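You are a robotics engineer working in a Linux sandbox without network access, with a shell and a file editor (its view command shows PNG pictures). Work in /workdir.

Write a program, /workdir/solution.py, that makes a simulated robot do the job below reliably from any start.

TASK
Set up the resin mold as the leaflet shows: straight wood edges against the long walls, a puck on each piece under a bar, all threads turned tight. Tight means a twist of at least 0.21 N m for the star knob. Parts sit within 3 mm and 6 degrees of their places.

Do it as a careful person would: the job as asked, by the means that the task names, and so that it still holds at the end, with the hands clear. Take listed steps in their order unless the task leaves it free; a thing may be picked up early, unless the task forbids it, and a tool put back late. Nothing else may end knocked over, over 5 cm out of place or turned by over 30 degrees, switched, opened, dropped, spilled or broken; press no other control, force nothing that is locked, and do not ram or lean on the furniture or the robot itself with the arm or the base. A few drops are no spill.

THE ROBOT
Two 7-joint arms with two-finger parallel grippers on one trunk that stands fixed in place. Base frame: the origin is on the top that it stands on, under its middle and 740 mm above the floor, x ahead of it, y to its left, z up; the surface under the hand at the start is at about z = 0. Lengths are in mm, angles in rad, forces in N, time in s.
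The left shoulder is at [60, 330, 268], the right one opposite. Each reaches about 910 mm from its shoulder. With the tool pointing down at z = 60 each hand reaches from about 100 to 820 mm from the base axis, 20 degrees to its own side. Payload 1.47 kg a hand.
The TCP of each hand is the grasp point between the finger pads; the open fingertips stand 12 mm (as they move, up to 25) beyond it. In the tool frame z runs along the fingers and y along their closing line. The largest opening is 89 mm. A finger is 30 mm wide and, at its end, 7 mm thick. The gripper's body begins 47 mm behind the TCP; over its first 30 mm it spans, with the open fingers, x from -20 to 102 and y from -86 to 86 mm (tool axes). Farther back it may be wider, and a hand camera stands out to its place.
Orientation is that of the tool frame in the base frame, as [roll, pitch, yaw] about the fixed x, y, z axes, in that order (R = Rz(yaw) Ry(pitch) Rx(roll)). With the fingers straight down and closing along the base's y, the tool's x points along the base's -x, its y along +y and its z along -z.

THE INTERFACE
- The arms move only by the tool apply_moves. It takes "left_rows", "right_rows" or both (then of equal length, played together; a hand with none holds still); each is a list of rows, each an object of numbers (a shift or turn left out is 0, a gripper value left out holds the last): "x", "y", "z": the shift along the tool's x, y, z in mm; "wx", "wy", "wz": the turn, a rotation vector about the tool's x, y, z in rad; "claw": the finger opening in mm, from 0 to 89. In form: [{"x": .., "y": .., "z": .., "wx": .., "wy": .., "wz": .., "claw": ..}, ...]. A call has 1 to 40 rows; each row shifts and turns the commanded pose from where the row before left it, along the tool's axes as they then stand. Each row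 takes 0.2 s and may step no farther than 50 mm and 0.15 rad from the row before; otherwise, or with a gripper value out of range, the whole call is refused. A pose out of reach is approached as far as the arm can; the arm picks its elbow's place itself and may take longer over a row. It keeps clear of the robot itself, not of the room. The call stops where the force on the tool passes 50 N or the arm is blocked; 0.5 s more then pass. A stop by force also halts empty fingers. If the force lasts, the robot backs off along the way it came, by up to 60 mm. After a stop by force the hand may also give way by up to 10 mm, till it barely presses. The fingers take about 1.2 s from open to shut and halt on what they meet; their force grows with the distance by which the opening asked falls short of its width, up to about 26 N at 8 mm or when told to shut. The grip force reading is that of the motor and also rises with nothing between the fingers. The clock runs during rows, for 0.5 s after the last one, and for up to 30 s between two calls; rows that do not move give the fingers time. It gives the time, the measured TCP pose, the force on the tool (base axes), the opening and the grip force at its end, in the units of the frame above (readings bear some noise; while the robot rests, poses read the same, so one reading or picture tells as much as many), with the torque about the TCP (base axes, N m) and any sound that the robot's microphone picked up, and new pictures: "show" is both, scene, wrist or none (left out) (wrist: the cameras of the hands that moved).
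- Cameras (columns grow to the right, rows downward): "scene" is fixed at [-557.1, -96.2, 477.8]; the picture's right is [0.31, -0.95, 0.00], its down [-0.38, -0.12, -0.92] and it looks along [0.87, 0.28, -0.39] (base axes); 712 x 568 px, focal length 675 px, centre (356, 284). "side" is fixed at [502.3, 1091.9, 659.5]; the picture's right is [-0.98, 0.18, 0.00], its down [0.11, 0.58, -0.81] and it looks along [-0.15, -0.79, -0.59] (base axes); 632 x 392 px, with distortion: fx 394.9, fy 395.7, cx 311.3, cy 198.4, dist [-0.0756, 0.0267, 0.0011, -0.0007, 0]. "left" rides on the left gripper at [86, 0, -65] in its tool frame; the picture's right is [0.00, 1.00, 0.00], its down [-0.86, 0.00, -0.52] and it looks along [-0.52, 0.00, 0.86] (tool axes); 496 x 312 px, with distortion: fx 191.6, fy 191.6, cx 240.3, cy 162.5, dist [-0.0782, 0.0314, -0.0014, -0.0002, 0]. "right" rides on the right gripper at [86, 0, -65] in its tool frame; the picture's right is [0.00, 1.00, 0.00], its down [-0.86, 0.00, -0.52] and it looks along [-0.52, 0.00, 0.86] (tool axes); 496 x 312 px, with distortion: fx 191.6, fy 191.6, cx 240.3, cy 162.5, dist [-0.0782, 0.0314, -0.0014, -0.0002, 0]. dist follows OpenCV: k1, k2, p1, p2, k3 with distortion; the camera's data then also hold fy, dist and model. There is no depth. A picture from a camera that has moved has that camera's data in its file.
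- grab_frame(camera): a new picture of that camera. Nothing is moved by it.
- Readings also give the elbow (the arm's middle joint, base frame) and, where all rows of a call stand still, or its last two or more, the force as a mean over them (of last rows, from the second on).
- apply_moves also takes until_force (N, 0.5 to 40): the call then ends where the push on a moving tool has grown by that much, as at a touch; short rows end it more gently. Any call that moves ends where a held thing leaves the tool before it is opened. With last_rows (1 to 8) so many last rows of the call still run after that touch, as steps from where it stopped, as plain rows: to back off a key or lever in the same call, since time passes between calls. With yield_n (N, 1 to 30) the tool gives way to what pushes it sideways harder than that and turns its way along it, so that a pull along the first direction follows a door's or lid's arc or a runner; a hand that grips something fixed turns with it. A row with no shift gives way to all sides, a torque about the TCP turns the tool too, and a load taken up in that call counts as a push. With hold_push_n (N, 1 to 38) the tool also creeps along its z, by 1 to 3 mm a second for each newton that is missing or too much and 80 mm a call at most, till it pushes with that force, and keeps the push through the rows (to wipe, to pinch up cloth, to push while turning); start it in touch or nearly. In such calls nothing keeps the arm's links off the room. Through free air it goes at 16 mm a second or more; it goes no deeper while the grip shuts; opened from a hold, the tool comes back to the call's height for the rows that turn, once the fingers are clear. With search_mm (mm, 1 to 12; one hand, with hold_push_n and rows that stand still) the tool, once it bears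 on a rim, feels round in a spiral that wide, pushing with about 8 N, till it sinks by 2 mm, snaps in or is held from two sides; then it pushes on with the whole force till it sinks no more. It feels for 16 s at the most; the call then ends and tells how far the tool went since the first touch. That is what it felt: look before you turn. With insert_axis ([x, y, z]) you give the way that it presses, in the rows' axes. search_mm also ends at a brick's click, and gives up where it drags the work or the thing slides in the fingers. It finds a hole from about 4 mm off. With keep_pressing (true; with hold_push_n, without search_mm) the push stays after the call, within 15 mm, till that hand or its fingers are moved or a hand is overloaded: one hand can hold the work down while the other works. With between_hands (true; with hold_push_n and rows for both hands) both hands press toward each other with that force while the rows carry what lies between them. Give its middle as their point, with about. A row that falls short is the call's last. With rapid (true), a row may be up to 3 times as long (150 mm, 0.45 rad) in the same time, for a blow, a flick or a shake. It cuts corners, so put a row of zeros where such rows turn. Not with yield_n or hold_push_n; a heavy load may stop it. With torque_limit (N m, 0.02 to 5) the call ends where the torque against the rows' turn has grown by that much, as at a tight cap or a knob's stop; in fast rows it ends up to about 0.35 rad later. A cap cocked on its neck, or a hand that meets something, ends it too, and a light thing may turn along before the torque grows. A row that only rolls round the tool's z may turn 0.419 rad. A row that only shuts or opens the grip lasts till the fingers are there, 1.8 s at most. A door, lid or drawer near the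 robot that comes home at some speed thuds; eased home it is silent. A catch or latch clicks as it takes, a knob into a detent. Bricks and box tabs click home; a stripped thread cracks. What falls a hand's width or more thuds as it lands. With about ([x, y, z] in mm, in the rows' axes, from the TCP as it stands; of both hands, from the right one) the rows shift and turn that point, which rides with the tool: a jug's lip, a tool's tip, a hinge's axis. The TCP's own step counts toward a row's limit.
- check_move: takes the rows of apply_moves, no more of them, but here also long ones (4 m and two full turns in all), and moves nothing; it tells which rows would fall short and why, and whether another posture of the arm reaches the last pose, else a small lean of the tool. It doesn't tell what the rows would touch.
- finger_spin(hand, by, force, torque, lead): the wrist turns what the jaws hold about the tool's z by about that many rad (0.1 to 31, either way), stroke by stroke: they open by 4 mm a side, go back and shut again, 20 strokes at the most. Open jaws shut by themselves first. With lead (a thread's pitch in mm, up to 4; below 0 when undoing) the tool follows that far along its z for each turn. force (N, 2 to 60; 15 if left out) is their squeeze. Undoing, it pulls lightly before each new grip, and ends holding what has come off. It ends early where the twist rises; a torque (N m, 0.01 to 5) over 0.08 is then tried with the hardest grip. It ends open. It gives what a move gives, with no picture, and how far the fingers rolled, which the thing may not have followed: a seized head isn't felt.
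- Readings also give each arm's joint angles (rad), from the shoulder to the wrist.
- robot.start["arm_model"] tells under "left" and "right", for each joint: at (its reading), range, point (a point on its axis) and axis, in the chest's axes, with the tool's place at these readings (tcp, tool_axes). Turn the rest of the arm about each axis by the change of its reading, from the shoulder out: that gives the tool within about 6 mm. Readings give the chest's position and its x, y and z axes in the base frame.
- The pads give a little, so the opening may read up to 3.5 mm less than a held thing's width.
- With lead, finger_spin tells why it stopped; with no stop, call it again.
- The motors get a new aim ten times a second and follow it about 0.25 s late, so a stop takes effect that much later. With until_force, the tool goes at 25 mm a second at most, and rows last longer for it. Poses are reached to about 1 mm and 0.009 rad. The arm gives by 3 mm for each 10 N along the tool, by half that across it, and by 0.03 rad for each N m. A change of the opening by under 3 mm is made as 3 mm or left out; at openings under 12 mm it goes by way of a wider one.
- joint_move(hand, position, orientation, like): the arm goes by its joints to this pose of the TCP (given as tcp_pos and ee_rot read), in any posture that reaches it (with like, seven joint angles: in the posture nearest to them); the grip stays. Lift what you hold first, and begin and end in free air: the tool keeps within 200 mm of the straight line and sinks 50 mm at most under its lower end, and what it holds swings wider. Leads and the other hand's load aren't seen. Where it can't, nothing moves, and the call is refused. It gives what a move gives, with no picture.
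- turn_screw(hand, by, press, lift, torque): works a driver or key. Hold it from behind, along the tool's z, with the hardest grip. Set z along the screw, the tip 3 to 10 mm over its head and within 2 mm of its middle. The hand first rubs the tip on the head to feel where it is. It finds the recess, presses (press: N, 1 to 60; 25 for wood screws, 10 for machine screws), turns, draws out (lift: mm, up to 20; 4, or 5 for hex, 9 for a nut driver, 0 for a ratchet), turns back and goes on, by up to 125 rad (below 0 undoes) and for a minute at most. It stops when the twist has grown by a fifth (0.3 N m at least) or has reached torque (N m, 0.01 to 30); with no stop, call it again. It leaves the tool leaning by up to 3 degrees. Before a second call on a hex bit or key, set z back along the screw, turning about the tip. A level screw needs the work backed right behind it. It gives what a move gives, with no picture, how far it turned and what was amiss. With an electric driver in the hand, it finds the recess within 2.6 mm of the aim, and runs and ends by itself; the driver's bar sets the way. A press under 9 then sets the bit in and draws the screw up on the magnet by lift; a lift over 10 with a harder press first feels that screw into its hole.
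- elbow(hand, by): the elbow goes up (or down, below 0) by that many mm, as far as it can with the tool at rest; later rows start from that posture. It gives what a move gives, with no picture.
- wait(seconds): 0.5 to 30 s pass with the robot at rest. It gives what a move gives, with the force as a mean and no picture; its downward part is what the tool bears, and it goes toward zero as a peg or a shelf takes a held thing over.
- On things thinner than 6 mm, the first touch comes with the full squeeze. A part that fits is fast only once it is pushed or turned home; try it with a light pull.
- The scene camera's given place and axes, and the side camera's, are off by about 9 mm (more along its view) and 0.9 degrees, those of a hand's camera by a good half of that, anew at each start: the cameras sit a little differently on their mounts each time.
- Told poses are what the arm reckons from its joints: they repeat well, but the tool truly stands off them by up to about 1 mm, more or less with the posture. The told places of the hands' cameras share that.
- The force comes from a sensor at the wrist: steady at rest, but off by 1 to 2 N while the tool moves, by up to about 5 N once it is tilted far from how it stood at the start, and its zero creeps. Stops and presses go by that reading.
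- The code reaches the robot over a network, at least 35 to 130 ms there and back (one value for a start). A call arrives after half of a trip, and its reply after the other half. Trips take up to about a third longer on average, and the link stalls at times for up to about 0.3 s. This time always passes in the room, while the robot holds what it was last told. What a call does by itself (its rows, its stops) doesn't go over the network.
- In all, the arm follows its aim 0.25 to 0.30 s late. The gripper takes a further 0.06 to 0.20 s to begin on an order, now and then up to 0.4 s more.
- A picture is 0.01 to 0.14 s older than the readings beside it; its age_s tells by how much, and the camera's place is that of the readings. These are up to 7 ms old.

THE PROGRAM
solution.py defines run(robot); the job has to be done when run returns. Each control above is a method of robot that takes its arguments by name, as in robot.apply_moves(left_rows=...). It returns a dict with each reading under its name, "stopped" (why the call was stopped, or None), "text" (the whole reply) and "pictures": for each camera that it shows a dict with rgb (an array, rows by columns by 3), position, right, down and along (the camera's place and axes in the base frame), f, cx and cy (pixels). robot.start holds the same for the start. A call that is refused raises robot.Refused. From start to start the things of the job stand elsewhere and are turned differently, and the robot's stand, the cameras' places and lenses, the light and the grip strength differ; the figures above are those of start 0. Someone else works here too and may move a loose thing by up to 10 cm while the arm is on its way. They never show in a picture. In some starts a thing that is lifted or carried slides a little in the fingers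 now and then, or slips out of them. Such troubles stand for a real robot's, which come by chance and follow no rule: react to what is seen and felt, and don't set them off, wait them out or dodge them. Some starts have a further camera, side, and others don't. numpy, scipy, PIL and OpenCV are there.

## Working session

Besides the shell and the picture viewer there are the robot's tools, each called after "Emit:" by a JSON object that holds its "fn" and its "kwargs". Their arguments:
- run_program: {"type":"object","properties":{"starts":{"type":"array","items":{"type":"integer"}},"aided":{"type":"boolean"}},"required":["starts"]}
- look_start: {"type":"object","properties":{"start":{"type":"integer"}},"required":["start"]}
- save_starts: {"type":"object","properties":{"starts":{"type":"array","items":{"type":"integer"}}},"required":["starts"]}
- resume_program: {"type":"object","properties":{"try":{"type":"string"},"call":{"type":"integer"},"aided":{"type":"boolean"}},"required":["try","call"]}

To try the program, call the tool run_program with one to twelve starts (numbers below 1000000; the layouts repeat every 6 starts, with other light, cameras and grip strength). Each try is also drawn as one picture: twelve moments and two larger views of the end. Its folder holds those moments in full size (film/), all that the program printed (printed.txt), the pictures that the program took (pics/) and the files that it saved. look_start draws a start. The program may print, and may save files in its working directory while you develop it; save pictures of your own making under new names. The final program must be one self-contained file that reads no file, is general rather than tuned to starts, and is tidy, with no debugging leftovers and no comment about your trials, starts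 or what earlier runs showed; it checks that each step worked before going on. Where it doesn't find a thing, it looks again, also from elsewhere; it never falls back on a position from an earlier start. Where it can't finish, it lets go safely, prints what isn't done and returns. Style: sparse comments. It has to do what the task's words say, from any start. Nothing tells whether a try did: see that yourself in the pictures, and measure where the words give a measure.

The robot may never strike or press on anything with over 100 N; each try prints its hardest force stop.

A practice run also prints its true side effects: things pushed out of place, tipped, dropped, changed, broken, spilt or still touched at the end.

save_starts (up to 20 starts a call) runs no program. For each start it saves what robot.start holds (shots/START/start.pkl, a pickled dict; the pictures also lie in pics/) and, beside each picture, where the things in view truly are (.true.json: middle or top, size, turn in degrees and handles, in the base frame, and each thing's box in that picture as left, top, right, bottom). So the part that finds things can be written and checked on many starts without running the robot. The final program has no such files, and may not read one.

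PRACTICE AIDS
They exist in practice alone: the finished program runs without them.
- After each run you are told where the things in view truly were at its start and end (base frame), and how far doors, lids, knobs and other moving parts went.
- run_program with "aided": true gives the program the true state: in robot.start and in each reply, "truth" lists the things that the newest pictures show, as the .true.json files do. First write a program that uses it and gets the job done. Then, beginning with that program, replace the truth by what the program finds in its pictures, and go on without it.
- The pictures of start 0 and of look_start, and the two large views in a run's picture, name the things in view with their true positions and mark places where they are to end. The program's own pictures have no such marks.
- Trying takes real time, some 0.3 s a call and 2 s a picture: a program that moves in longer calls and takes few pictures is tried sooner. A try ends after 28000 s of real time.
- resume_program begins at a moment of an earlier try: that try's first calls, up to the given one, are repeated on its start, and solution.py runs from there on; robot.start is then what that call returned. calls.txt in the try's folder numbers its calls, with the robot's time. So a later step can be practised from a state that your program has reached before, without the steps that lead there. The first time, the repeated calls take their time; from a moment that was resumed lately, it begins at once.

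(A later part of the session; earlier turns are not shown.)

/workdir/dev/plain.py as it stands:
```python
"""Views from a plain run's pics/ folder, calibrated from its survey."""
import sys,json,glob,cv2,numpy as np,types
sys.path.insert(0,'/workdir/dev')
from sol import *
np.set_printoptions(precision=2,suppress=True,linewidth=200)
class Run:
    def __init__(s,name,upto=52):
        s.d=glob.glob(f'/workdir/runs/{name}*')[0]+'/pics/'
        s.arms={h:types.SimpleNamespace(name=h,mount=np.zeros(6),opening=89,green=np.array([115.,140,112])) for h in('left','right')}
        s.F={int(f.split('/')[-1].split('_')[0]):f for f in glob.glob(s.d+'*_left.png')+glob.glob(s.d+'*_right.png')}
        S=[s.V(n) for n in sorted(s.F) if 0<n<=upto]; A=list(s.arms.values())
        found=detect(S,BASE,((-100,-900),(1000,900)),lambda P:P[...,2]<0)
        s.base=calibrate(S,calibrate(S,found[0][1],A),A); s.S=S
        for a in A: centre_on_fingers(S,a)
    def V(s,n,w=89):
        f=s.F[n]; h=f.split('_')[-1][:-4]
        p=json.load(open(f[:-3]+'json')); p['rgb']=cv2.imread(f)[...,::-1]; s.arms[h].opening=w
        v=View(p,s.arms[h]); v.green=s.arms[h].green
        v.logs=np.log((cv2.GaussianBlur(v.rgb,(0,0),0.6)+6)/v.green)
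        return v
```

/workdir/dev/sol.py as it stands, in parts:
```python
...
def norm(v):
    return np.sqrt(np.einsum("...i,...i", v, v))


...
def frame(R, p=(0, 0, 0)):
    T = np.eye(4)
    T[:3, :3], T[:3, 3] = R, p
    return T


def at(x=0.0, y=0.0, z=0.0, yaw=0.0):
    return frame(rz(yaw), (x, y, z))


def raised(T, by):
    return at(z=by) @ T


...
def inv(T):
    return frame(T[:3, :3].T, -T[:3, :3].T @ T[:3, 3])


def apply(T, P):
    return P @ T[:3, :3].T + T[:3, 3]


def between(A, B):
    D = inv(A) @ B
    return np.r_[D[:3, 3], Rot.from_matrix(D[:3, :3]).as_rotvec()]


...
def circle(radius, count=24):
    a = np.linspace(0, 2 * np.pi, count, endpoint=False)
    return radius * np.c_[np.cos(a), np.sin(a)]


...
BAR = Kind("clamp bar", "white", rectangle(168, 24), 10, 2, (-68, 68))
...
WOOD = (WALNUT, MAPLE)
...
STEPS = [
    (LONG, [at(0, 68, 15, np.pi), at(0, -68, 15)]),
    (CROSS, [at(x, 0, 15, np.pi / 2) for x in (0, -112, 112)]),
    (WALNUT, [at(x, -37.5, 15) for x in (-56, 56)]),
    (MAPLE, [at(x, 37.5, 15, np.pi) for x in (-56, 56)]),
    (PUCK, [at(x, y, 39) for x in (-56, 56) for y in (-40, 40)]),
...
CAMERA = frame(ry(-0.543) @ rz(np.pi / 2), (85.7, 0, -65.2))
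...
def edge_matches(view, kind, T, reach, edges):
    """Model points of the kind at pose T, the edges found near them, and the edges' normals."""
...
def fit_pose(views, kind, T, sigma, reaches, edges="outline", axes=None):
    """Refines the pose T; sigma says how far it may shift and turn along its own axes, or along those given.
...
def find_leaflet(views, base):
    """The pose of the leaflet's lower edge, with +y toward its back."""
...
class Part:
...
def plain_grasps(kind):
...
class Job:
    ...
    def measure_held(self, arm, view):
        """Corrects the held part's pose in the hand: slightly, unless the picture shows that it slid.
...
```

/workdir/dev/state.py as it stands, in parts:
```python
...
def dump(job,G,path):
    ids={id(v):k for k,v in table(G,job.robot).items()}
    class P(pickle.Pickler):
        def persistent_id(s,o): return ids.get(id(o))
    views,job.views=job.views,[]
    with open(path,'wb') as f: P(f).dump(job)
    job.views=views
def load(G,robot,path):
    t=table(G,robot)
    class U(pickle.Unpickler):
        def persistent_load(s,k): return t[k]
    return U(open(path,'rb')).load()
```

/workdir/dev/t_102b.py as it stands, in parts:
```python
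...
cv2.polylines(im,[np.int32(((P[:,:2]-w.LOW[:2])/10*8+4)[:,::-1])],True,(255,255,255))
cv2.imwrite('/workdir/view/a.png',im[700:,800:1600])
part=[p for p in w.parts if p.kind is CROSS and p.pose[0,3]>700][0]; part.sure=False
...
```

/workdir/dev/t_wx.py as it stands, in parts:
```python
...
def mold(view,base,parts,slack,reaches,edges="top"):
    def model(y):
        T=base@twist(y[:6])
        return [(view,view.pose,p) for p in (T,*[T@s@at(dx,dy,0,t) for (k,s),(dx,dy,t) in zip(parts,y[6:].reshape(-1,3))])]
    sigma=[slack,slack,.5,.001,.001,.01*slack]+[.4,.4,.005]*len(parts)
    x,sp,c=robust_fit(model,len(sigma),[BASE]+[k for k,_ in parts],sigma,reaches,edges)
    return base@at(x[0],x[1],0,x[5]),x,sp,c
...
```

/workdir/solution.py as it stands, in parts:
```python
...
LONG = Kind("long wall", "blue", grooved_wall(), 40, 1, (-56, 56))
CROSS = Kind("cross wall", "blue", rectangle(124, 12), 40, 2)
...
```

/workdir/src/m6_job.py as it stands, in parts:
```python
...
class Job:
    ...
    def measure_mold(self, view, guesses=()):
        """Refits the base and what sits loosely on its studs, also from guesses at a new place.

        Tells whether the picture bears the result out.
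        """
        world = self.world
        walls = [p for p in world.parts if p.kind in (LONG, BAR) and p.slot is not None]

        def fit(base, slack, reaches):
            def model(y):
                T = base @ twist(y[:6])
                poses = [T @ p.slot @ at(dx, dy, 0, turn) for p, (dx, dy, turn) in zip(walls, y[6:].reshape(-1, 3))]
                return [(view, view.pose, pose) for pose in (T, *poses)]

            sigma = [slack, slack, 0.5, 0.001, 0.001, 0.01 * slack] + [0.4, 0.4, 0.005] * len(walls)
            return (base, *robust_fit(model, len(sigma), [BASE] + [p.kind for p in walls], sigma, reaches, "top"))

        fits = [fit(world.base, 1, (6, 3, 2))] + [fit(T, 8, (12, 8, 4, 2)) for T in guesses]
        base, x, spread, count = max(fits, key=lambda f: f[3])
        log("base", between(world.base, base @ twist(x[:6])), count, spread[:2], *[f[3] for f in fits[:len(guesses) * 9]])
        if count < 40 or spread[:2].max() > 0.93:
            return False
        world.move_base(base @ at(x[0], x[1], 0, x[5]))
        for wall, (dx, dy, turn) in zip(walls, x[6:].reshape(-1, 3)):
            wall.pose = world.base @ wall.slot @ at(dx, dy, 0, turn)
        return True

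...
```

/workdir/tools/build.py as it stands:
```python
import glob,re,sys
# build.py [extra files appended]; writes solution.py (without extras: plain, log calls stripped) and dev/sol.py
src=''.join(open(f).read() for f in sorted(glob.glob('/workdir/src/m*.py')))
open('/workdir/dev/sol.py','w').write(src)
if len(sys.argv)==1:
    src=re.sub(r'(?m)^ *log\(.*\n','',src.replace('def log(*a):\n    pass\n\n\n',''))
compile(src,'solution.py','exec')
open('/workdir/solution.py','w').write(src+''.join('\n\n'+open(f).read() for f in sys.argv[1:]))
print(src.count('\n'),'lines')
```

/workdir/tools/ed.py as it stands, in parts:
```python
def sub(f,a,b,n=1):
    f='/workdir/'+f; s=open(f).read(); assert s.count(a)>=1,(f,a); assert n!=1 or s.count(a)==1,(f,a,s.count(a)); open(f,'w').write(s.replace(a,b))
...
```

```bash
cd /workdir/dev && cat > t_wx2.py <<'E'
import sys,pickle,types,glob
from plain import *
from t_wx import mold,L,C
data=[]
for name in sys.argv[1:]:
    r=Run(name,upto=47); base=r.base
    lf=find_leaflet(r.S,base)
    if base[:2,1]@lf[:2,1]<0: base=base@at(yaw=np.pi)
    N=sorted(r.F); last=-9
    for i,n in enumerate(N[:-1]):
        if n<100: continue
        p=json.load(open(r.F[n][:-3]+'json'))
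        told=frame(Rot.from_matrix(np.array([p['right'],p['down'],p['along']]).T).as_matrix(),p['position']); t=apply(inv(base),(told@inv(CAMERA))[:3,3])
        if abs(abs(t[0])-56)<26 and 14<abs(t[1])<25 and 88<t[2]<98.5:
            V=[r.V(m,40) for m in N[i-1:i+2]]
            for v in V: v.rgb=np.uint8(v.rgb); del v.logs
            data.append((name[4:],n,base,t,V))
pickle.dump(data,open('/tmp/wx.pkl','wb')); print(len(data))
E
OMP_NUM_THREADS=1 python t_wx2.py $(cd ../runs; ls -d 03[456]_* | grep -v "102\|035_start95"); ls -la /tmp/wx.pkl
cat > t_wx3.py <<'E'
import pickle
from plain import *
from t_wx import mold,L,C
for name,n,base,t,V in pickle.load(open('/tmp/wx.pkl','rb')):
    for v in V: v.rgb=np.float32(v.rgb)
    v=V[1]; kind,slots=STEPS[2 if t[1]<0 else 3]; slot=slots[int(t[0]>0)]
    look=np.sign(base[:3,0]@v.tool[:3,0])
    b0=mold(V[0],base,L+C,4,(8,4,2,2))[0]
    b2,x2,s2,c2=mold(v,b0,L+C,2,(6,3,2,2),'all')
    walls=[b2@s@at(dx,dy,0,a) for (k,s),(dx,dy,a) in zip(L+C,x2[6:].reshape(-1,3))]
    near=[w for w in walls[2:] if abs(apply(inv(b2),w[:3,3])[0]-slot[0,3])<60]
    mid=np.mean([w[:3,3] for w in near],0)
    W,c=fit_pose([v],kind,raised(b2@slot@at(y=18),44),[2,2,.5,.003,.003,.01],(8,4,2,2),'all')
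    off=look*((W[:3,3]-mid)@b2[:3,0]); corr=look*((V[2].tool-v.tool)[:3,3]@b2[:3,0])
    print(f'{name} {n} {v.hand[0]} {kind.name[0]} in{look*np.sign(t[0])<0:d} tilt{np.arccos(-v.tool[2,2]):.2f} spread {s2[0]:.2f} c{c} off {off:5.2f} corr {corr:5.2f} final {off+corr:5.2f}  z {W[2,3]-59:.1f} basez {x2[2]:.1f}',flush=True)
    for v in V: v.rgb=None
E
OMP_NUM_THREADS=1 python t_wx3.py
```

```text
68
-rw-r--r-- 1 agent agent 410615337 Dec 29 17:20 /tmp/wx.pkl
start86 198 r w in1 tilt0.26 spread 0.29 c68 off  0.04 corr  0.23 final  0.28  z 0.6 basez 0.5
start86 238 r w in1 tilt0.00 spread 0.26 c69 off  0.11 corr -0.04 final  0.07  z -0.2 basez -0.1
start86 273 l m in0 tilt0.00 spread 0.13 c86 off  0.66 corr -0.35 final  0.31  z 0.0 basez 0.0
start86 329 l m in1 tilt0.26 spread 0.29 c74 off  0.73 corr -0.89 final -0.17  z 0.2 basez 0.5
start87 198 r w in1 tilt0.00 spread 0.25 c74 off -0.46 corr -0.08 final -0.55  z 0.3 basez 0.2
start87 231 r w in0 tilt0.01 spread 0.20 c52 off  0.01 corr -1.50 final -1.49  z 0.2 basez 0.8
start87 263 r m in0 tilt0.00 spread 0.21 c70 off  0.10 corr  0.71 final  0.81  z 0.7 basez 1.2
start87 295 r m in1 tilt0.00 spread 0.30 c72 off  0.38 corr -0.01 final  0.38  z 0.4 basez 0.4
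start88 219 r w in1 tilt0.01 spread 0.28 c61 off  0.05 corr -0.12 final -0.07  z 0.1 basez 0.6
start88 255 l w in0 tilt0.00 spread 0.12 c48 off  0.14 corr -0.33 final -0.19  z 0.1 basez 0.0
start88 287 l m in0 tilt0.00 spread 0.14 c85 off  1.68 corr -0.23 final  1.44  z -0.4 basez 0.1
start88 341 r m in0 tilt0.00 spread 0.19 c60 off  1.16 corr -1.82 final -0.66  z -0.1 basez 0.6
start89 192 l w in0 tilt0.03 spread 0.13 c65 off -0.01 corr  0.56 final  0.55  z -0.0 basez -0.5
start89 228 r w in1 tilt0.00 spread 0.27 c75 off -0.35 corr  0.61 final  0.26  z -0.2 basez -0.5
start89 263 r m in1 tilt0.26 spread 0.28 c65 off  0.44 corr -0.36 final  0.08  z 0.6 basez -0.2
start89 297 l m in0 tilt0.00 spread 0.13 c70 off  0.89 corr  0.12 final  1.01  z 0.3 basez -0.1
start90 355 r w in1 tilt0.00 spread 0.26 c64 off -1.09 corr  0.79 final -0.30  z -0.1 basez 1.0
start90 442 r w in0 tilt0.26 spread 0.17 c46 off  0.55 corr -1.18 final -0.63  z 0.5 basez 1.1
start90 475 l m in0 tilt0.00 spread 0.19 c67 off  0.26 corr -1.41 final -1.14  z 0.0 basez 0.1
start90 529 r m in0 tilt0.25 spread 0.18 c56 off  0.04 corr  0.18 final  0.22  z 0.3 basez 0.4
start90 635 r w in0 tilt0.52 spread 0.24 c1 off -0.45 corr -34.48 final -34.93  z 0.1 basez 0.9
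start91 241 l w in0 tilt0.00 spread 0.13 c69 off  0.94 corr -0.83 final  0.11  z -0.1 basez 0.2
start91 276 r w in1 tilt0.01 spread 0.26 c52 off  0.04 corr -0.20 final -0.17  z 0.1 basez 1.1
start91 308 r m in1 tilt0.00 spread 0.30 c63 off -0.26 corr -0.97 final -1.23  z 0.1 basez 1.0
start91 341 r m in0 tilt0.27 spread 0.17 c61 off  0.26 corr -0.97 final -0.71  z 0.2 basez -0.1
start92 201 r w in1 tilt0.26 spread 0.27 c74 off  2.08 corr -0.32 final  1.76  z 0.4 basez 0.3
start92 238 r w in1 tilt0.00 spread 0.26 c72 off  0.43 corr  0.41 final  0.84  z -0.1 basez 0.1
start92 273 l m in0 tilt0.01 spread 0.13 c68 off  0.61 corr  0.07 final  0.68  z -0.3 basez -0.2
start92 328 l m in0 tilt0.00 spread 0.18 c75 off -0.40 corr  0.10 final -0.30  z 0.1 basez 0.0
start93 190 r w in1 tilt0.00 spread 0.25 c75 off  0.10 corr  0.24 final  0.34  z 0.2 basez -0.0
start93 223 r w in0 tilt0.00 spread 0.19 c40 off -1.14 corr -0.02 final -1.17  z 0.2 basez 0.3
start93 255 r m in1 tilt0.00 spread 0.29 c70 off  0.81 corr  0.66 final  1.47  z 0.0 basez 0.0
start93 287 r m in0 tilt0.01 spread 0.14 c74 off  0.42 corr -0.29 final  0.13  z 0.3 basez 0.4
start94 199 r w in1 tilt0.26 spread 0.32 c63 off -0.26 corr -0.63 final -0.89  z 0.7 basez -0.6
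start94 237 r w in0 tilt0.00 spread 0.12 c55 off -1.22 corr  1.09 final -0.13  z -0.3 basez -0.4
start94 271 r m in1 tilt0.26 spread 0.27 c72 off  1.44 corr -0.36 final  1.08  z 0.0 basez 0.5
start94 353 r m in0 tilt0.26 spread 0.17 c53 off  1.02 corr -0.95 final  0.07  z 0.1 basez 0.6
start96 205 r w in1 tilt0.01 spread 0.28 c68 off  0.69 corr -1.77 final -1.08  z 0.3 basez 0.1
start96 290 r w in0 tilt0.26 spread 0.17 c60 off  0.18 corr  0.16 final  0.33  z 0.1 basez 0.3
start96 322 r m in1 tilt0.00 spread 0.30 c71 off  0.43 corr -0.54 final -0.11  z 0.2 basez -0.0
start96 375 r m in0 tilt0.26 spread 0.17 c65 off  0.56 corr -0.10 final  0.45  z 0.2 basez 0.5
start97 202 l w in0 tilt0.01 spread 0.16 c69 off -0.68 corr  0.24 final -0.44  z -0.2 basez -0.6
start97 237 r w in1 tilt0.00 spread 0.27 c60 off  0.11 corr  0.19 final  0.30  z 0.7 basez 0.4
start97 271 r m in1 tilt0.25 spread 0.27 c66 off -0.28 corr -0.07 final -0.36  z 0.7 basez 0.2
start97 304 r m in0 tilt0.00 spread 0.13 c66 off  1.02 corr -0.23 final  0.79  z 0.4 basez 0.4
start100 201 r w in1 tilt0.01 spread 0.27 c63 off  0.78 corr  0.63 final  1.41  z 0.1 basez 0.1
start100 262 r w in1 tilt0.00 spread 0.27 c67 off  0.42 corr  0.84 final  1.26  z -0.5 basez 0.2
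start100 297 l w in0 tilt0.00 spread 0.13 c57 off -0.57 corr  0.38 final -0.19  z 0.1 basez 0.8
start100 329 l m in0 tilt0.01 spread 0.14 c80 off  0.35 corr -0.12 final  0.23  z 0.5 basez 0.6
start100 385 r m in0 tilt0.00 spread 0.18 c54 off  3.65 corr -1.98 final  1.66  z 0.1 basez 0.1
start101 196 l w in0 tilt0.00 spread 0.13 c80 off  0.19 corr  0.50 final  0.69  z 0.2 basez 0.8
start101 230 r w in1 tilt0.00 spread 0.29 c70 off  0.72 corr  0.39 final  1.11  z -0.3 basez -0.6
start101 265 r m in1 tilt0.26 spread 0.26 c70 off  0.49 corr -0.15 final  0.33  z 0.2 basez 0.1
start101 299 l m in0 tilt0.00 spread 0.14 c65 off  0.65 corr -0.65 final  0.00  z -0.0 basez 0.7
start95 207 l w in0 tilt0.00 spread 0.14 c62 off  0.10 corr -0.37 final -0.27  z -0.4 basez 0.2
start95 243 r w in1 tilt0.00 spread 0.29 c72 off -0.67 corr  0.73 final  0.06  z -0.2 basez -0.3
start95 278 r m in1 tilt0.26 spread 0.26 c84 off  1.06 corr -1.82 final -0.76  z 0.1 basez -0.2
start95 312 l m in0 tilt0.00 spread 0.14 c67 off  0.55 corr -0.67 final -0.12  z 0.2 basez 0.2
start98 204 r w in1 tilt0.26 spread 0.29 c85 off  3.07 corr -1.23 final  1.85  z 0.4 basez 0.3
start98 242 r w in1 tilt0.26 spread 0.26 c78 off  1.19 corr -0.90 final  0.29  z 0.4 basez 0.4
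start98 279 r w in1 tilt0.01 spread 0.27 c71 off  3.36 corr -0.47 final  2.88  z -0.3 basez 0.3
start98 329 r w in1 tilt0.00 spread 0.27 c62 off  2.29 corr -0.25 final  2.04  z -0.2 basez 0.3
start98 362 l m in0 tilt0.00 spread 0.13 c83 off  0.42 corr -0.15 final  0.27  z 0.1 basez 0.1
start98 416 l m in1 tilt0.01 spread 0.31 c78 off  1.32 corr -0.55 final  0.77  z 0.1 basez 0.3
start99 194 r w in1 tilt0.00 spread 0.25 c76 off -1.52 corr  0.74 final -0.78  z 0.4 basez 1.0
start99 238 r w in1 tilt0.00 spread 0.28 c62 off  0.52 corr -0.30 final  0.21  z 0.6 basez 1.3
start99 271 r m in0 tilt0.00 spread 0.20 c75 off  0.36 corr -0.76 final -0.40  z 0.6 basez 0.6
start99 303 r m in1 tilt0.01 spread 0.29 c74 off  0.15 corr -1.19 final -1.04  z 0.6 basez 1.2
```

```bash
cd /workdir/dev && cat > t_wx4.py <<'E'
import pickle,types
from plain import *
from t_wx import mold,L,C
G={k:[g for g in plain_grasps(k) if g.fits] for k in WOOD}
rows=[]
for name,n,base,t,V in pickle.load(open('/tmp/wx.pkl','rb')):
    if (name,n)==('start90',635): continue
    for v in V: v.rgb=np.float32(v.rgb)
    v=V[1]; kind,slots=STEPS[2 if t[1]<0 else 3]; slot=slots[int(t[0]>0)]
    look=np.sign(base[:3,0]@v.tool[:3,0])
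    b0=mold(V[0],base,L+C,4,(8,4,2,2))[0]
    b2,x2,s2,c2=mold(v,b0,L+C,2,(6,3,2,2),'all')
    W,c=fit_pose([v],kind,raised(b2@slot@at(y=18),44),[2,2,.5,.003,.003,.01],(8,4,2,2),'all')
    g=min(G[kind],key=lambda g:norm(between(v.tool@inv(g.pose),W)*[1,1,1,50,50,50]))
    arm=types.SimpleNamespace(held=Part(kind,None),in_hand=inv(g.pose))
    d=lambda T:look*((T[:3,3]-W[:3,3])@b2[:3,0])
    e=[d(v.tool@arm.in_hand)]
    for u in V[:2]: Job.measure_held(None,arm,u); e.append(d(v.tool@arm.in_hand))
    b=b0; m=[look*between(b2,b0)[0]]
    for u in V[:2]: b=mold(u,b,L,1,(6,3,2))[0]; m.append(look*between(b2,b)[0])
    walls=[b2@s@at(dx,dy,0,a) for (k,s),(dx,dy,a) in zip(L+C,x2[6:].reshape(-1,3))]
    mid=np.mean([w[:3,3] for w in walls[2:] if abs(apply(inv(b2),w[:3,3])[0]-slot[0,3])<60],0)
    cw=look*(apply(inv(b2),mid)[0]-slot[0,3])
    off=look*((W[:3,3]-mid)@b2[:3,0]); corr=look*((V[2].tool-v.tool)[:3,3]@b2[:3,0])
    rows.append([*e,*m,cw,off,corr,off+corr, off+e[2]-(m[2]-cw)+corr])
    if abs(off+corr)>1.0: print(f'{name} {n} {v.hand[0]} {kind.name[0]} in{look*np.sign(t[0])<0:d} held',np.array(e),'mold',np.array(m),'cross %.2f off %.2f corr %.2f final %.2f resid %.2f'%tuple(rows[-1][6:]),flush=True)
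    for v in V: v.rgb=None
rows=np.array(rows); print(rows.mean(0)); print(rows.std(0))
E
OMP_NUM_THREADS=1 python t_wx4.py
```

```text
start87 231 r w in0 held [-0.36 -0.42  0.04] mold [ 0.2  -0.44 -0.95] cross 0.22 off 0.01 corr -1.50 final -1.49 resid -0.28
start88 287 l m in0 held [ 1.78 -0.17 -0.25] mold [ 0.12  0.01 -0.07] cross 0.11 off 1.68 corr -0.23 final 1.44 resid 1.38
start89 297 l m in0 held [0.42 0.01 0.06] mold [ 0.14  0.1  -0.05] cross 0.10 off 0.89 corr 0.12 final 1.01 resid 1.21
start90 475 l m in0 held [-1.53 -1.15 -0.94] mold [0.51 0.07 0.09] cross 0.16 off 0.26 corr -1.41 final -1.14 resid -2.01
start91 308 r m in1 held [ 2.61  0.52 -0.01] mold [ 0.68  0.16 -0.45] cross 0.05 off -0.26 corr -0.97 final -1.23 resid -0.74
start92 201 r w in1 held [ 0.21  0.01 -0.01] mold [0.46 1.13 1.09] cross -0.02 off 2.08 corr -0.32 final 1.76 resid 0.64
start93 223 r w in0 held [0.26 0.25 0.19] mold [0.35 0.1  0.12] cross 0.13 off -1.14 corr -0.02 final -1.17 resid -0.96
start93 255 r m in1 held [-0.22 -0.06 -0.04] mold [ 0.14 -0.24 -0.2 ] cross 0.11 off 0.81 corr 0.66 final 1.47 resid 1.73
start94 271 r m in1 held [0.98 0.25 0.19] mold [0.1  0.75 0.13] cross 0.05 off 1.44 corr -0.36 final 1.08 resid 1.18
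start96 205 r w in1 held [-0.12  0.01  0.16] mold [ 0.17  0.08 -0.72] cross 0.09 off 0.69 corr -1.77 final -1.08 resid -0.11
start100 201 r w in1 held [-1.4  -0.41 -0.26] mold [0.13 0.09 0.27] cross 0.01 off 0.78 corr 0.63 final 1.41 resid 0.88
start100 262 r w in1 held [-0.36 -0.42 -0.38] mold [-0.33 -0.88 -0.53] cross 0.24 off 0.42 corr 0.84 final 1.26 resid 1.65
start100 385 r m in0 held [-1.85 -1.33 -0.64] mold [ 0.63 -0.06 -0.49] cross 0.22 off 3.65 corr -1.98 final 1.66 resid 1.73
start101 230 r w in1 held [-2.23 -0.6  -0.45] mold [-0.1  -0.02  0.08] cross 0.01 off 0.72 corr 0.39 final 1.11 resid 0.60
start98 204 r w in1 held [-0.87 -0.38 -0.05] mold [0.02 0.36 0.59] cross -0.01 off 3.07 corr -1.23 final 1.85 resid 1.19
start98 279 r w in1 held [-0.35 -0.62 -0.4 ] mold [0.12 0.1  0.29] cross -0.07 off 3.36 corr -0.47 final 2.88 resid 2.13
start98 329 r w in1 held [ 1.46 -0.04 -0.15] mold [ 0.34 -0.09 -0.34] cross 0.15 off 2.29 corr -0.25 final 2.04 resid 2.37
start99 303 r m in1 held [2.49 4.51 0.68] mold [ 0.56  0.27 -0.25] cross 0.01 off 0.15 corr -1.19 final -1.04 resid -0.11
[ 0.37  0.02 -0.03  0.14  0.06 -0.07  0.06  0.46 -0.26  0.2   0.3 ]
[1.   0.68 0.32 0.27 0.34 0.32 0.11 0.94 0.7  0.85 0.77]
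```

```bash
cd /workdir && for s in 68 85; do awk '/^.*(walnut|maple) piece (left|right)/{f=1} /puck (left|right)/{f=0} f' runs/033_start$s/log.txt | grep -v "pinch\|free z\|@" | cut -c1-150 | head -26; echo; done; cat dev/x_run.py | head -70
```

```text
c183 p52 walnut piece right [136 188] -> [318 193] slot 1.00 1.80 2.50 [1.49 0.36 -0.03 2.26 -0.44 0.34 1.04] [1.13 0.45 0 2.07 -0.26 0.39 0.62]
c197 p55 held [0.3 0.3 0.2|-0 -0 -1] 74 [0.5 0.2 0.6|-1 7 -2] 76
c197 p55 base [0.9 -1.4 0.1|0 -0 1] 202 [0.39 0.3]
c197 p55 off [0.8 2.1 0.2|-0 -0 3]
c200 p56 held [0.4 -0.1 0.1|0 0 -0] 62 [0.3 -0.0 0.7|0 13 -2] 64
c200 p56 base [0.4 0.1 0.0|-0 -0 -0] 165 [0.35 0.3]
c200 p56 off [-0.1 -0.3 -0.0|0 -0 3]
c202 p56 left 0.35
c205 p57 base [-0.1 -0.3 0.0|0 -0 -1] 189 [0.39 0.31]
c205 p57 left at [0.5 17.8 0.0|0 0 1] 0 [1 1]
c208 p58 base [0.4 0.0 0.0|-0 -0 -3] 255 [0.53 0.22]
c215 p59 base [0.2 0.2 0.0|-0 -0 -2] 261 [0.49 0.22]
c215 p59 left at [-0.1 -0.9 0.0|0 0 -3] 0 [1 0.96]
c215 p59 walnut piece right [33 185] -> [399 268] slot 0.50 2.30 4.80 [1.03 0.5 0.62 2.1 -0.46 0.68 -2.22] [0.6 1.08 0.8 1.17 -0.75 1.18 -2.48]
c230 p62 held [-0.3 -0.1 0.1|0 -0 1] 66 [-2.9 -0.1 -1.9|0 16 6] 79
c230 p62 base [-1.6 0.0 0.2|0 -0 1] 185 [0.35 0.31]
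c230 p62 off [2.3 0.0 -0.0|2 0 2]
c233 p63 held [-0.0 -0.1 -0.0|0 -0 0] 62 [-2.4 -0.1 -1.8|0 15 4] 75
c233 p63 base [-0.1 -0.0 0.3|0 -0 -1] 154 [0.32 0.3]
c233 p63 off [-0.5 0.0 0.0|2 0 1]
c235 p63 left 0.17
c238 p64 base [-0.1 -0.1 0.3|0 -0 1] 182 [0.35 0.31]
c238 p64 left at [0.1 18.4 0.0|0 0 5] 0 [1 0.95]
c243 p65 base [-0.4 0.9 0.4|0 0 3] 294 [0.22 0.24]
c250 p66 base [-0.0 -0.0 0.5|0 0 0] 296 [0.21 0.23]
c250 p66 left at [0.1 -0.4 0.0|0 0 -8] 0 [1 0.97]

c168 p47 walnut piece left [143 53] -> [416 196] slot 0.50 2.50 2.50 [1.22 -0.16 0.13 2.89 0.05 0.41 1.53] [0.42 0.04 -0.02 2.6 0 0.5 1.12]
c181 p50 held [0.8 -0.1 0.2|0 0 0] 67 [0.6 -0.0 0.7|-0 7 1] 69
c181 p50 base [0.2 -0.6 -0.1|-0 -0 3] 203 [0.23 0.32]
c181 p50 off [0.2 1.1 -0.0|-4 -2 3]
c184 p51 held [0.0 0.1 -0.1|-0 1 -0] 80 [-0.1 0.2 -0.1|-1 8 -0] 78
c184 p51 base [0.0 0.0 -0.2|0 -0 1] 184 [0.17 0.29]
c184 p51 off [0.6 -0.6 -0.0|4 4 -2]
c186 p51 left 0.36
c189 p52 base [0.0 0.0 -0.1|0 0 -1] 201 [0.23 0.32]
c189 p52 left at [-1.2 18.0 0.0|0 0 6] 0 [1 0.99]
c192 p53 base [-0.3 -0.3 -0.1|0 0 -1] 325 [0.2 0.23]
c199 p54 base [0.2 0.4 -0.1|-0 0 0] 341 [0.2 0.23]
c199 p54 left at [-0.9 -0.2 0.0|0 0 -2] 0 [1 0.95]
c199 p54 walnut piece right [93 153] -> [332 122] slot 0.50 1.80 2.70 [1.34 0.35 0.19 2.22 -0.12 0.58 1.09] [1.05 0.4 -0.01 2.07 0 0.67 0.31]
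c213 p57 held [1.0 -0.3 0.2|0 1 1] 78 [0.6 -0.0 0.9|0 11 5] 85
c213 p57 base [0.4 -1.3 0.1|0 -0 -6] 175 [0.48 0.31]
c213 p57 off [-0.8 1.0 0.0|0 3 -12]
c216 p58 held [0.1 -0.1 0.1|-0 0 1] 67 [-0.6 0.2 1.0|-0 13 1] 69
c216 p58 base [0.0 -0.0 0.1|-0 0 -0] 150 [0.44 0.3]
c216 p58 off [-0.6 -0.6 0.0|-2 -1 5]
c218 p58 left -0.28
c221 p59 base [-0.0 -0.3 0.0|0 0 -0] 178 [0.46 0.31]
c221 p59 left at [-1.2 18.1 0.0|0 0 8] 0 [1 0.99]
c224 p60 base [0.2 -0.1 0.1|-0 0 1] 266 [0.35 0.23]
c231 p61 base [0.3 0.0 0.3|-0 0 1] 273 [0.37 0.22]
c231 p61 left at [0.3 -0.9 0.0|0 0 -9] 0 [1 0.98]

_run,_Job=run,Job
def run(robot):
    import sys; sys.path.insert(0,'/workdir/dev')
    from rec import Rec
    import state
    resumed=robot.start['time_s']>0
    robot=Rec(robot); G=globals()
    def say(*a):
        robot.say(*a)
        if a[0]=='@': state.dump(robot.job,G,f'state{robot.n}.pkl')
        if a[0]=='@' and not robot.w.get('told'):
            robot.w['told']=1; robot.say([(p.kind.name,*p.pose[:2,3].round().tolist()) for p in robot.job.world.parts],*[a.mount for a in robot.job.arms])
    def make(r):
        G['Job']=_Job
        if resumed:
            job=state.load(G,r,open('/workdir/dev/resume.txt').read().strip()); _Job.survey=lambda s:None; job.grasps={k:grasps(k) for k in GRIPS}; job.ways_in={}
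            for a in job.arms: a.read(r.start)
        else: job=_Job(r)
        r.job=job; return job
    G['log']=say; G['Job']=make
    try: _run(robot)
    finally: robot.save(); print('calls',robot.n,'time',round(robot.t))
```

```bash
cd /workdir/dev && cat > t_wx5.py <<'E'
import pickle,types
from plain import *
from t_wx import mold,L,C
VAR={'now':(L,1,(6,3,2),'top'),'cross':(L+C,1,(6,3,2),'top'),'cross2':(L+C,2,(8,4,2,2),'top'),'outl2':(L+C,2,(8,4,2,2),'outline'),'all1':(L+C,1,(6,3,2),'all'),'all2':(L+C,2,(8,4,2,2),'all')}
R={k:[] for k in VAR}
for name,n,base,t,V in pickle.load(open('/tmp/wx.pkl','rb'))[::1]:
    if (name,n)==('start90',635): continue
    for v in V: v.rgb=np.float32(v.rgb)
    v=V[1]; look=np.sign(base[:3,0]@v.tool[:3,0])
    b0=mold(V[0],base,L+C,4,(8,4,2,2))[0]
    b2=mold(v,b0,L+C,2,(6,3,2,2),'all')[0]
    for k,(parts,slack,reaches,edges) in VAR.items():
        row=[]
        for d in (-3,0,3):
            b=b2@at(d*look,1)
            for u in V[:2]: b=mold(u,b,parts,slack,reaches,edges)[0]
            e=between(b2,b); row+=[look*e[0]]
        R[k].append(row+[e[1],e[5]*1e3])
    for v in V: v.rgb=None
for k,r in R.items():
    r=np.array(r); print(k,'mean',r.mean(0),'std',r.std(0),'max',abs(r).max(0))
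E
OMP_NUM_THREADS=1 timeout 560 python t_wx5.py
```

```text
now mean [-0.46 -0.11  0.27  0.01  0.22] std [0.58 0.32 0.45 0.13 1.41] max [2.31 1.06 1.74 0.54 3.77]
cross mean [ 0.06  0.11  0.15  0.02 -0.04] std [0.17 0.2  0.22 0.12 0.8 ] max [0.85 1.   1.11 0.52 2.16]
cross2 mean [ 0.11  0.11  0.11  0.01 -0.05] std [0.2  0.21 0.21 0.11 0.86] max [1.02 1.04 1.06 0.49 2.14]
outl2 mean [-0.05 -0.05 -0.04  0.08 -0.04] std [0.21 0.2  0.21 0.11 1.16] max [1.08 1.08 1.07 0.45 6.35]
all1 mean [-0.03 -0.    0.02 -0.   -0.02] std [0.05 0.03 0.04 0.02 0.27] max [0.21 0.11 0.22 0.07 1.15]
all2 mean [-0.   -0.01 -0.    0.   -0.02] std [0.02 0.03 0.02 0.   0.13] max [0.12 0.17 0.09 0.03 0.7 ]
```

```bash
cd /workdir/dev && cat > t_wx6.py <<'E'
import pickle,types
from plain import *
from t_wx import mold,L,C
ims=[]
for name,n,base,t,V in pickle.load(open('/tmp/wx.pkl','rb')):
    if (name,n)==('start90',635): continue
    for v in V: v.rgb=np.float32(v.rgb)
    v=V[1]; look=np.sign(base[:3,0]@v.tool[:3,0])
    b0=mold(V[0],base,L+C,4,(8,4,2,2))[0]
    b2,x2,s2,c2=mold(v,b0,L+C,2,(6,3,2,2),'all')
    b=b2
    for u in V[:2]: b,x,s,c=mold(u,b,L+C,1,(6,3,2),'top')
    e=look*between(b2,b)[0]
    if abs(e)>.4:
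        print(name,n,round(e,2),x2[:6],x[:6],c2,c)
        im=cv2.resize(np.uint8(v.rgb[...,::-1]),None,fx=3,fy=3,interpolation=cv2.INTER_CUBIC)
        for k,sl in L+C:
            P,u,_=edge_matches(v,k,b@sl,2,'top')
            for q in u: cv2.circle(im,tuple(np.int32((q+.5)*3)),1,(0,255,255),-1)
        ims.append(im[:700,300:1200])
    for v in V: v.rgb=None
cv2.imwrite('/workdir/view/a.png',np.hstack(ims[:2]))
E
OMP_NUM_THREADS=1 timeout 560 python t_wx6.py
```

```text
start87 231 0.51 [-0.2   0.16  0.76 -0.    0.   -0.  ] [ 0.28  0.26  0.78 -0.    0.   -0.  ] 588 219
start88 341 1.0 [-0.92 -0.03  0.6  -0.    0.    0.  ] [ 0.28  0.1   0.78 -0.   -0.    0.  ] 538 159
start90 475 0.55 [-0.51 -0.15  0.09 -0.    0.    0.  ] [ 0.12 -0.07  0.17 -0.    0.    0.  ] 522 168
start92 328 0.66 [-0.67 -0.37  0.    0.    0.   -0.  ] [ 0.11 -0.36  0.12 -0.    0.   -0.  ] 478 151
start100 385 0.63 [-0.63 -0.18  0.1  -0.    0.    0.  ] [ 0.14  0.06  0.21 -0.   -0.    0.  ] 450 157
```

View /workdir/view/a.png

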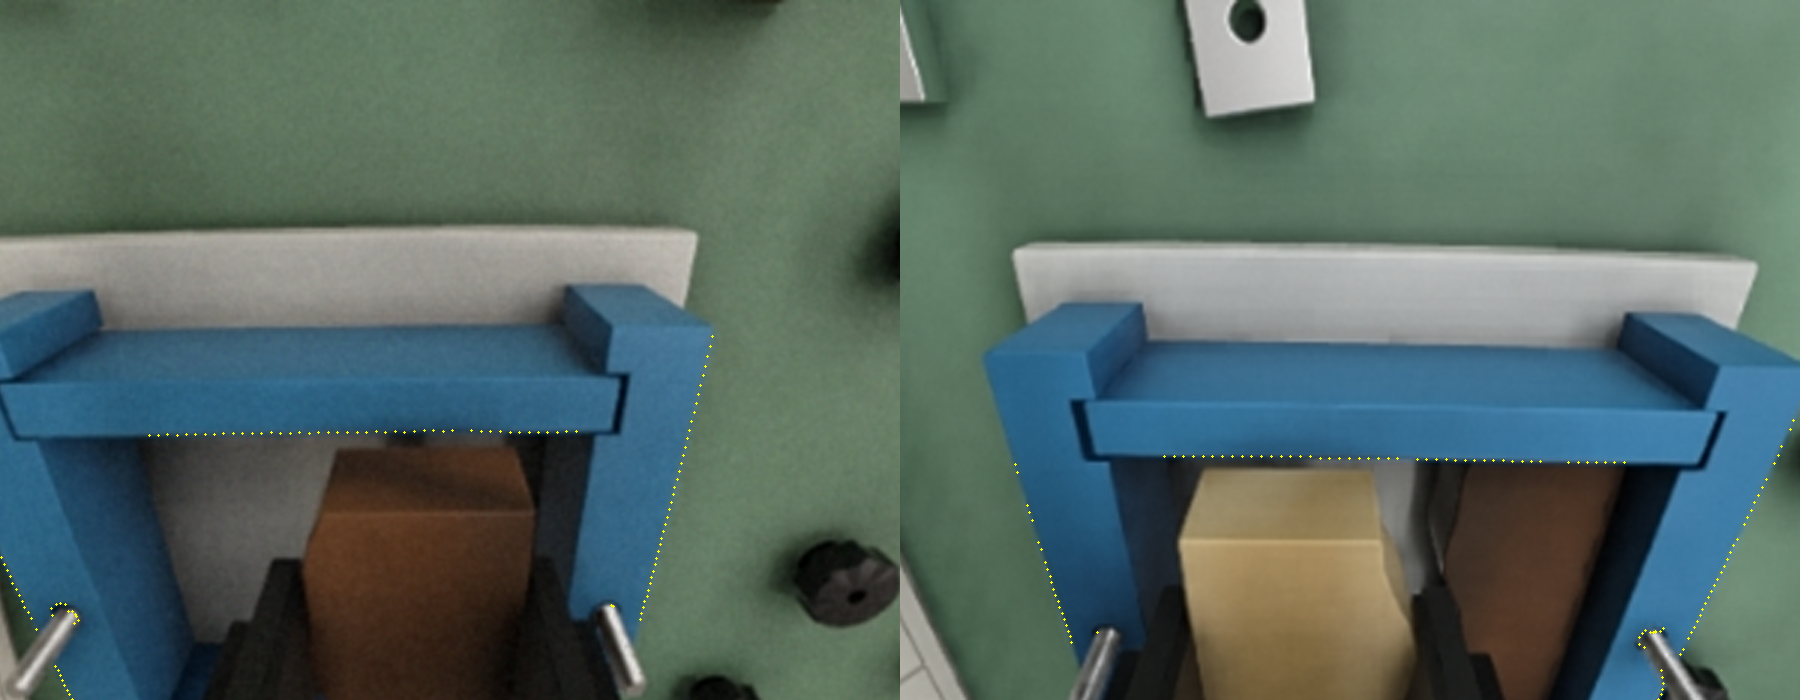

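```bash
rm /tmp/wx.pkl; cd /workdir/dev && cat > t_wx7.py <<'E'
import sys
from plain import *
from t_wx import mold,L,C
B=[(BAR,s) for s in STEPS[5][1]]; R={'bar':[],'knob':[],'puck':[]}
for name in sys.argv[1:]:
    r=Run(name,upto=47); base=r.base
    lf=find_leaflet(r.S,base)
    if base[:2,1]@lf[:2,1]<0: base=base@at(yaw=np.pi)
    for n in sorted(r.F):
        if n<300: continue
        p=json.load(open(r.F[n][:-3]+'json'))
        told=frame(Rot.from_matrix(np.array([p['right'],p['down'],p['along']]).T).as_matrix(),p['position']); t=apply(inv(base),(told@inv(CAMERA))[:3,3])
        k='knob' if abs(abs(t[0])-56)<5 and abs(abs(t[1])-68)<5 and 100<t[2]<122 else 'bar' if abs(abs(t[0])-56)<5 and abs(t[1])<25 and 103<t[2]<116 else None
        if k:
            v=r.V(n,28); P=L+B*(k=='knob')
            b0=mold(v,base,P+C,4,(8,4,2,2))[0]
            b1,x1,s1,c1=mold(v,b0,P,1,(6,3,2)); b2,x2,s2,c2=mold(v,b0,P+C,1,(6,3,2))
            o1=between(b1,mold(v,b1@at(2),P,1,(6,3,2))[0])[0]; o2=between(b2,mold(v,b2@at(2),P+C,1,(6,3,2))[0])[0]
            R[k].append([*between(b1,b2)[:2],s1[0],s2[0],o1,o2])
for k,r in R.items():
    if r: r=np.array(r); print(k,len(r),'mean',r.mean(0),'std',r.std(0),'max',abs(r).max(0))
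E
OMP_NUM_THREADS=1 timeout 570 python t_wx7.py $(cd ../runs; ls -d 03[456]_* | grep -v "102\|035_start95")
```

```text
bar 34 mean [-0.07 -0.01  0.31  0.22  0.28  0.16] std [0.29 0.09 0.04 0.02 0.13 0.14] max [0.76 0.32 0.38 0.24 0.81 0.73]
knob 90 mean [ 0.   -0.    0.26  0.22  0.18  0.12] std [0.18 0.07 0.08 0.05 0.13 0.06] max [0.54 0.47 0.46 0.34 0.7  0.29]
```

```bash
cd /workdir && python - <<'E'
import sys; sys.path.insert(0,'tools')
from ed import *
sub('src/m6_job.py','p.kind in (LONG, BAR) and p.slot is not None]','p.kind in (LONG, CROSS, BAR) and p.slot is not None]')
sub('src/m6_job.py','"""Refits the base and what sits loosely on its studs, also from guesses at a new place.','"""Refits the base and the walls and bars that sit loosely on it, also from guesses at a new place.')
E
python tools/build.py && cp solution.py final_v4.py && awk 'length>120' solution.py | wc -l
cat >> dev/ends.txt <<'E'
95 379 163 -132.3 L 430 117 48 328 209 -132 C 379 163 -132 454 246 -132 303 80 -132 W 313 146 -132 388 230 -132 M 444 179 48 369 96 48 P 372 93 311 149 387 230 446 177 B 417 204 -132 342 121 48
98 369 216 -136 L 321 265 -136 415 168 44 C 449 294 44 368 216 44 287 138 -136 W 302 204 -136 382 281 -136 M 434 228 44 353 150 44 P 300 207 437 226 357 148 381 285 B 409 255 44 328 178 44
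99 438 -156 -40.6 L 394 -207 -41 482 -104 140 C 524 -228 -41 438 -155 140 353 -82 139 W 372 -147 -41 457 -221 -41 M 420 -91 140 506 -164 140 P 422 -88 454 -223 507 -161 370 -149 B 396 -119 139 481 -192 139
100 373 195 -134.6 L 324 243 -135 421 147 46 C 451 276 -135 373 195 -134 295 114 -135 W 307 182 -135 385 261 -135 M 438 209 46 359 128 46 P 440 207 305 183 383 264 363 125 B 412 235 45 334 155 -135
101 379 158 -132.7 L 428 112 48 328 205 -133 C 379 158 -133 454 241 -133 302 76 -133 W 312 142 -133 389 225 -133 M 443 173 48 367 91 47 P 370 89 311 145 445 172 387 226 B 417 199 -133 341 117 47
E
tail -5 dev/ends.txt | python tools/chk.py; tail -5 dev/ends.txt | python tools/chk2.py | head -5
```

```text
2130 lines
0
95 slots 15 frame -132.3 L 0.7/0 C 0.6/0 W 1.0/0 M 0.5/0 P 2.0/0 B 0.9/0
98 slots 15 frame -136.0 L 1.5/0 C 1.4/0 W 1.5/0 M 1.8/0 P 1.5/0 B 1.2/0
99 slots 15 frame -40.6 L 0.7/1 C 1.3/1 W 1.4/0 M 1.1/1 P 1.3/0 B 0.8/0
100 slots 15 frame -134.6 L 0.6/1 C 1.4/1 W 0.7/0 M 1.6/1 P 2.2/0 B 0.3/0
101 slots 15 frame -132.7 L 1.4/1 C 1.2/0 W 1.5/0 M 1.7/1 P 1.4/0 B 0.2/0
95 15 L 0.8 C 0.8 W 1.0 M 0.4 P 1.7 B 0.7 | [ 0.3 -0.2] [ 0.2 -0. ] [0.8 0.8] [0.5 0.1] [-0.1 -1.1] [0.4 1.7]
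98 15 L 1.1 C 1.0 W 1.4 M 1.3 P 1.2 B 0.7 | [ 0.7 -0.7] [ 1.1 -0.6] [-0.6 -1. ] [-0.1  0.4] [-0.2 -0.9] [-0.4  1.1]
99 15 L 0.4 C 0.9 W 1.0 M 1.0 P 1.0 B 0.4 | [ 0.2 -0.2] [1.  0.1] [-0.1  0.7] [-0.2  0.9] [-0.2 -1. ] [-0.2  0.6]
100 15 L 0.8 C 0.8 W 1.0 M 1.8 P 2.0 B 0.3 | [ 0.5 -0.5] [ 1.7 -0.7] [-0.6 -0.8] [ 0.5 -0.2] [-0.1 -0.2] [1.  1.8]
101 15 L 0.9 C 0.7 W 1.2 M 1.5 P 1.0 B 0.6 | [ 1.4 -0.2] [ 1.3 -0.5] [0.5 0.2] [ 0.8 -0.6] [-0.5 -0.7] [0.7 0.6]
```

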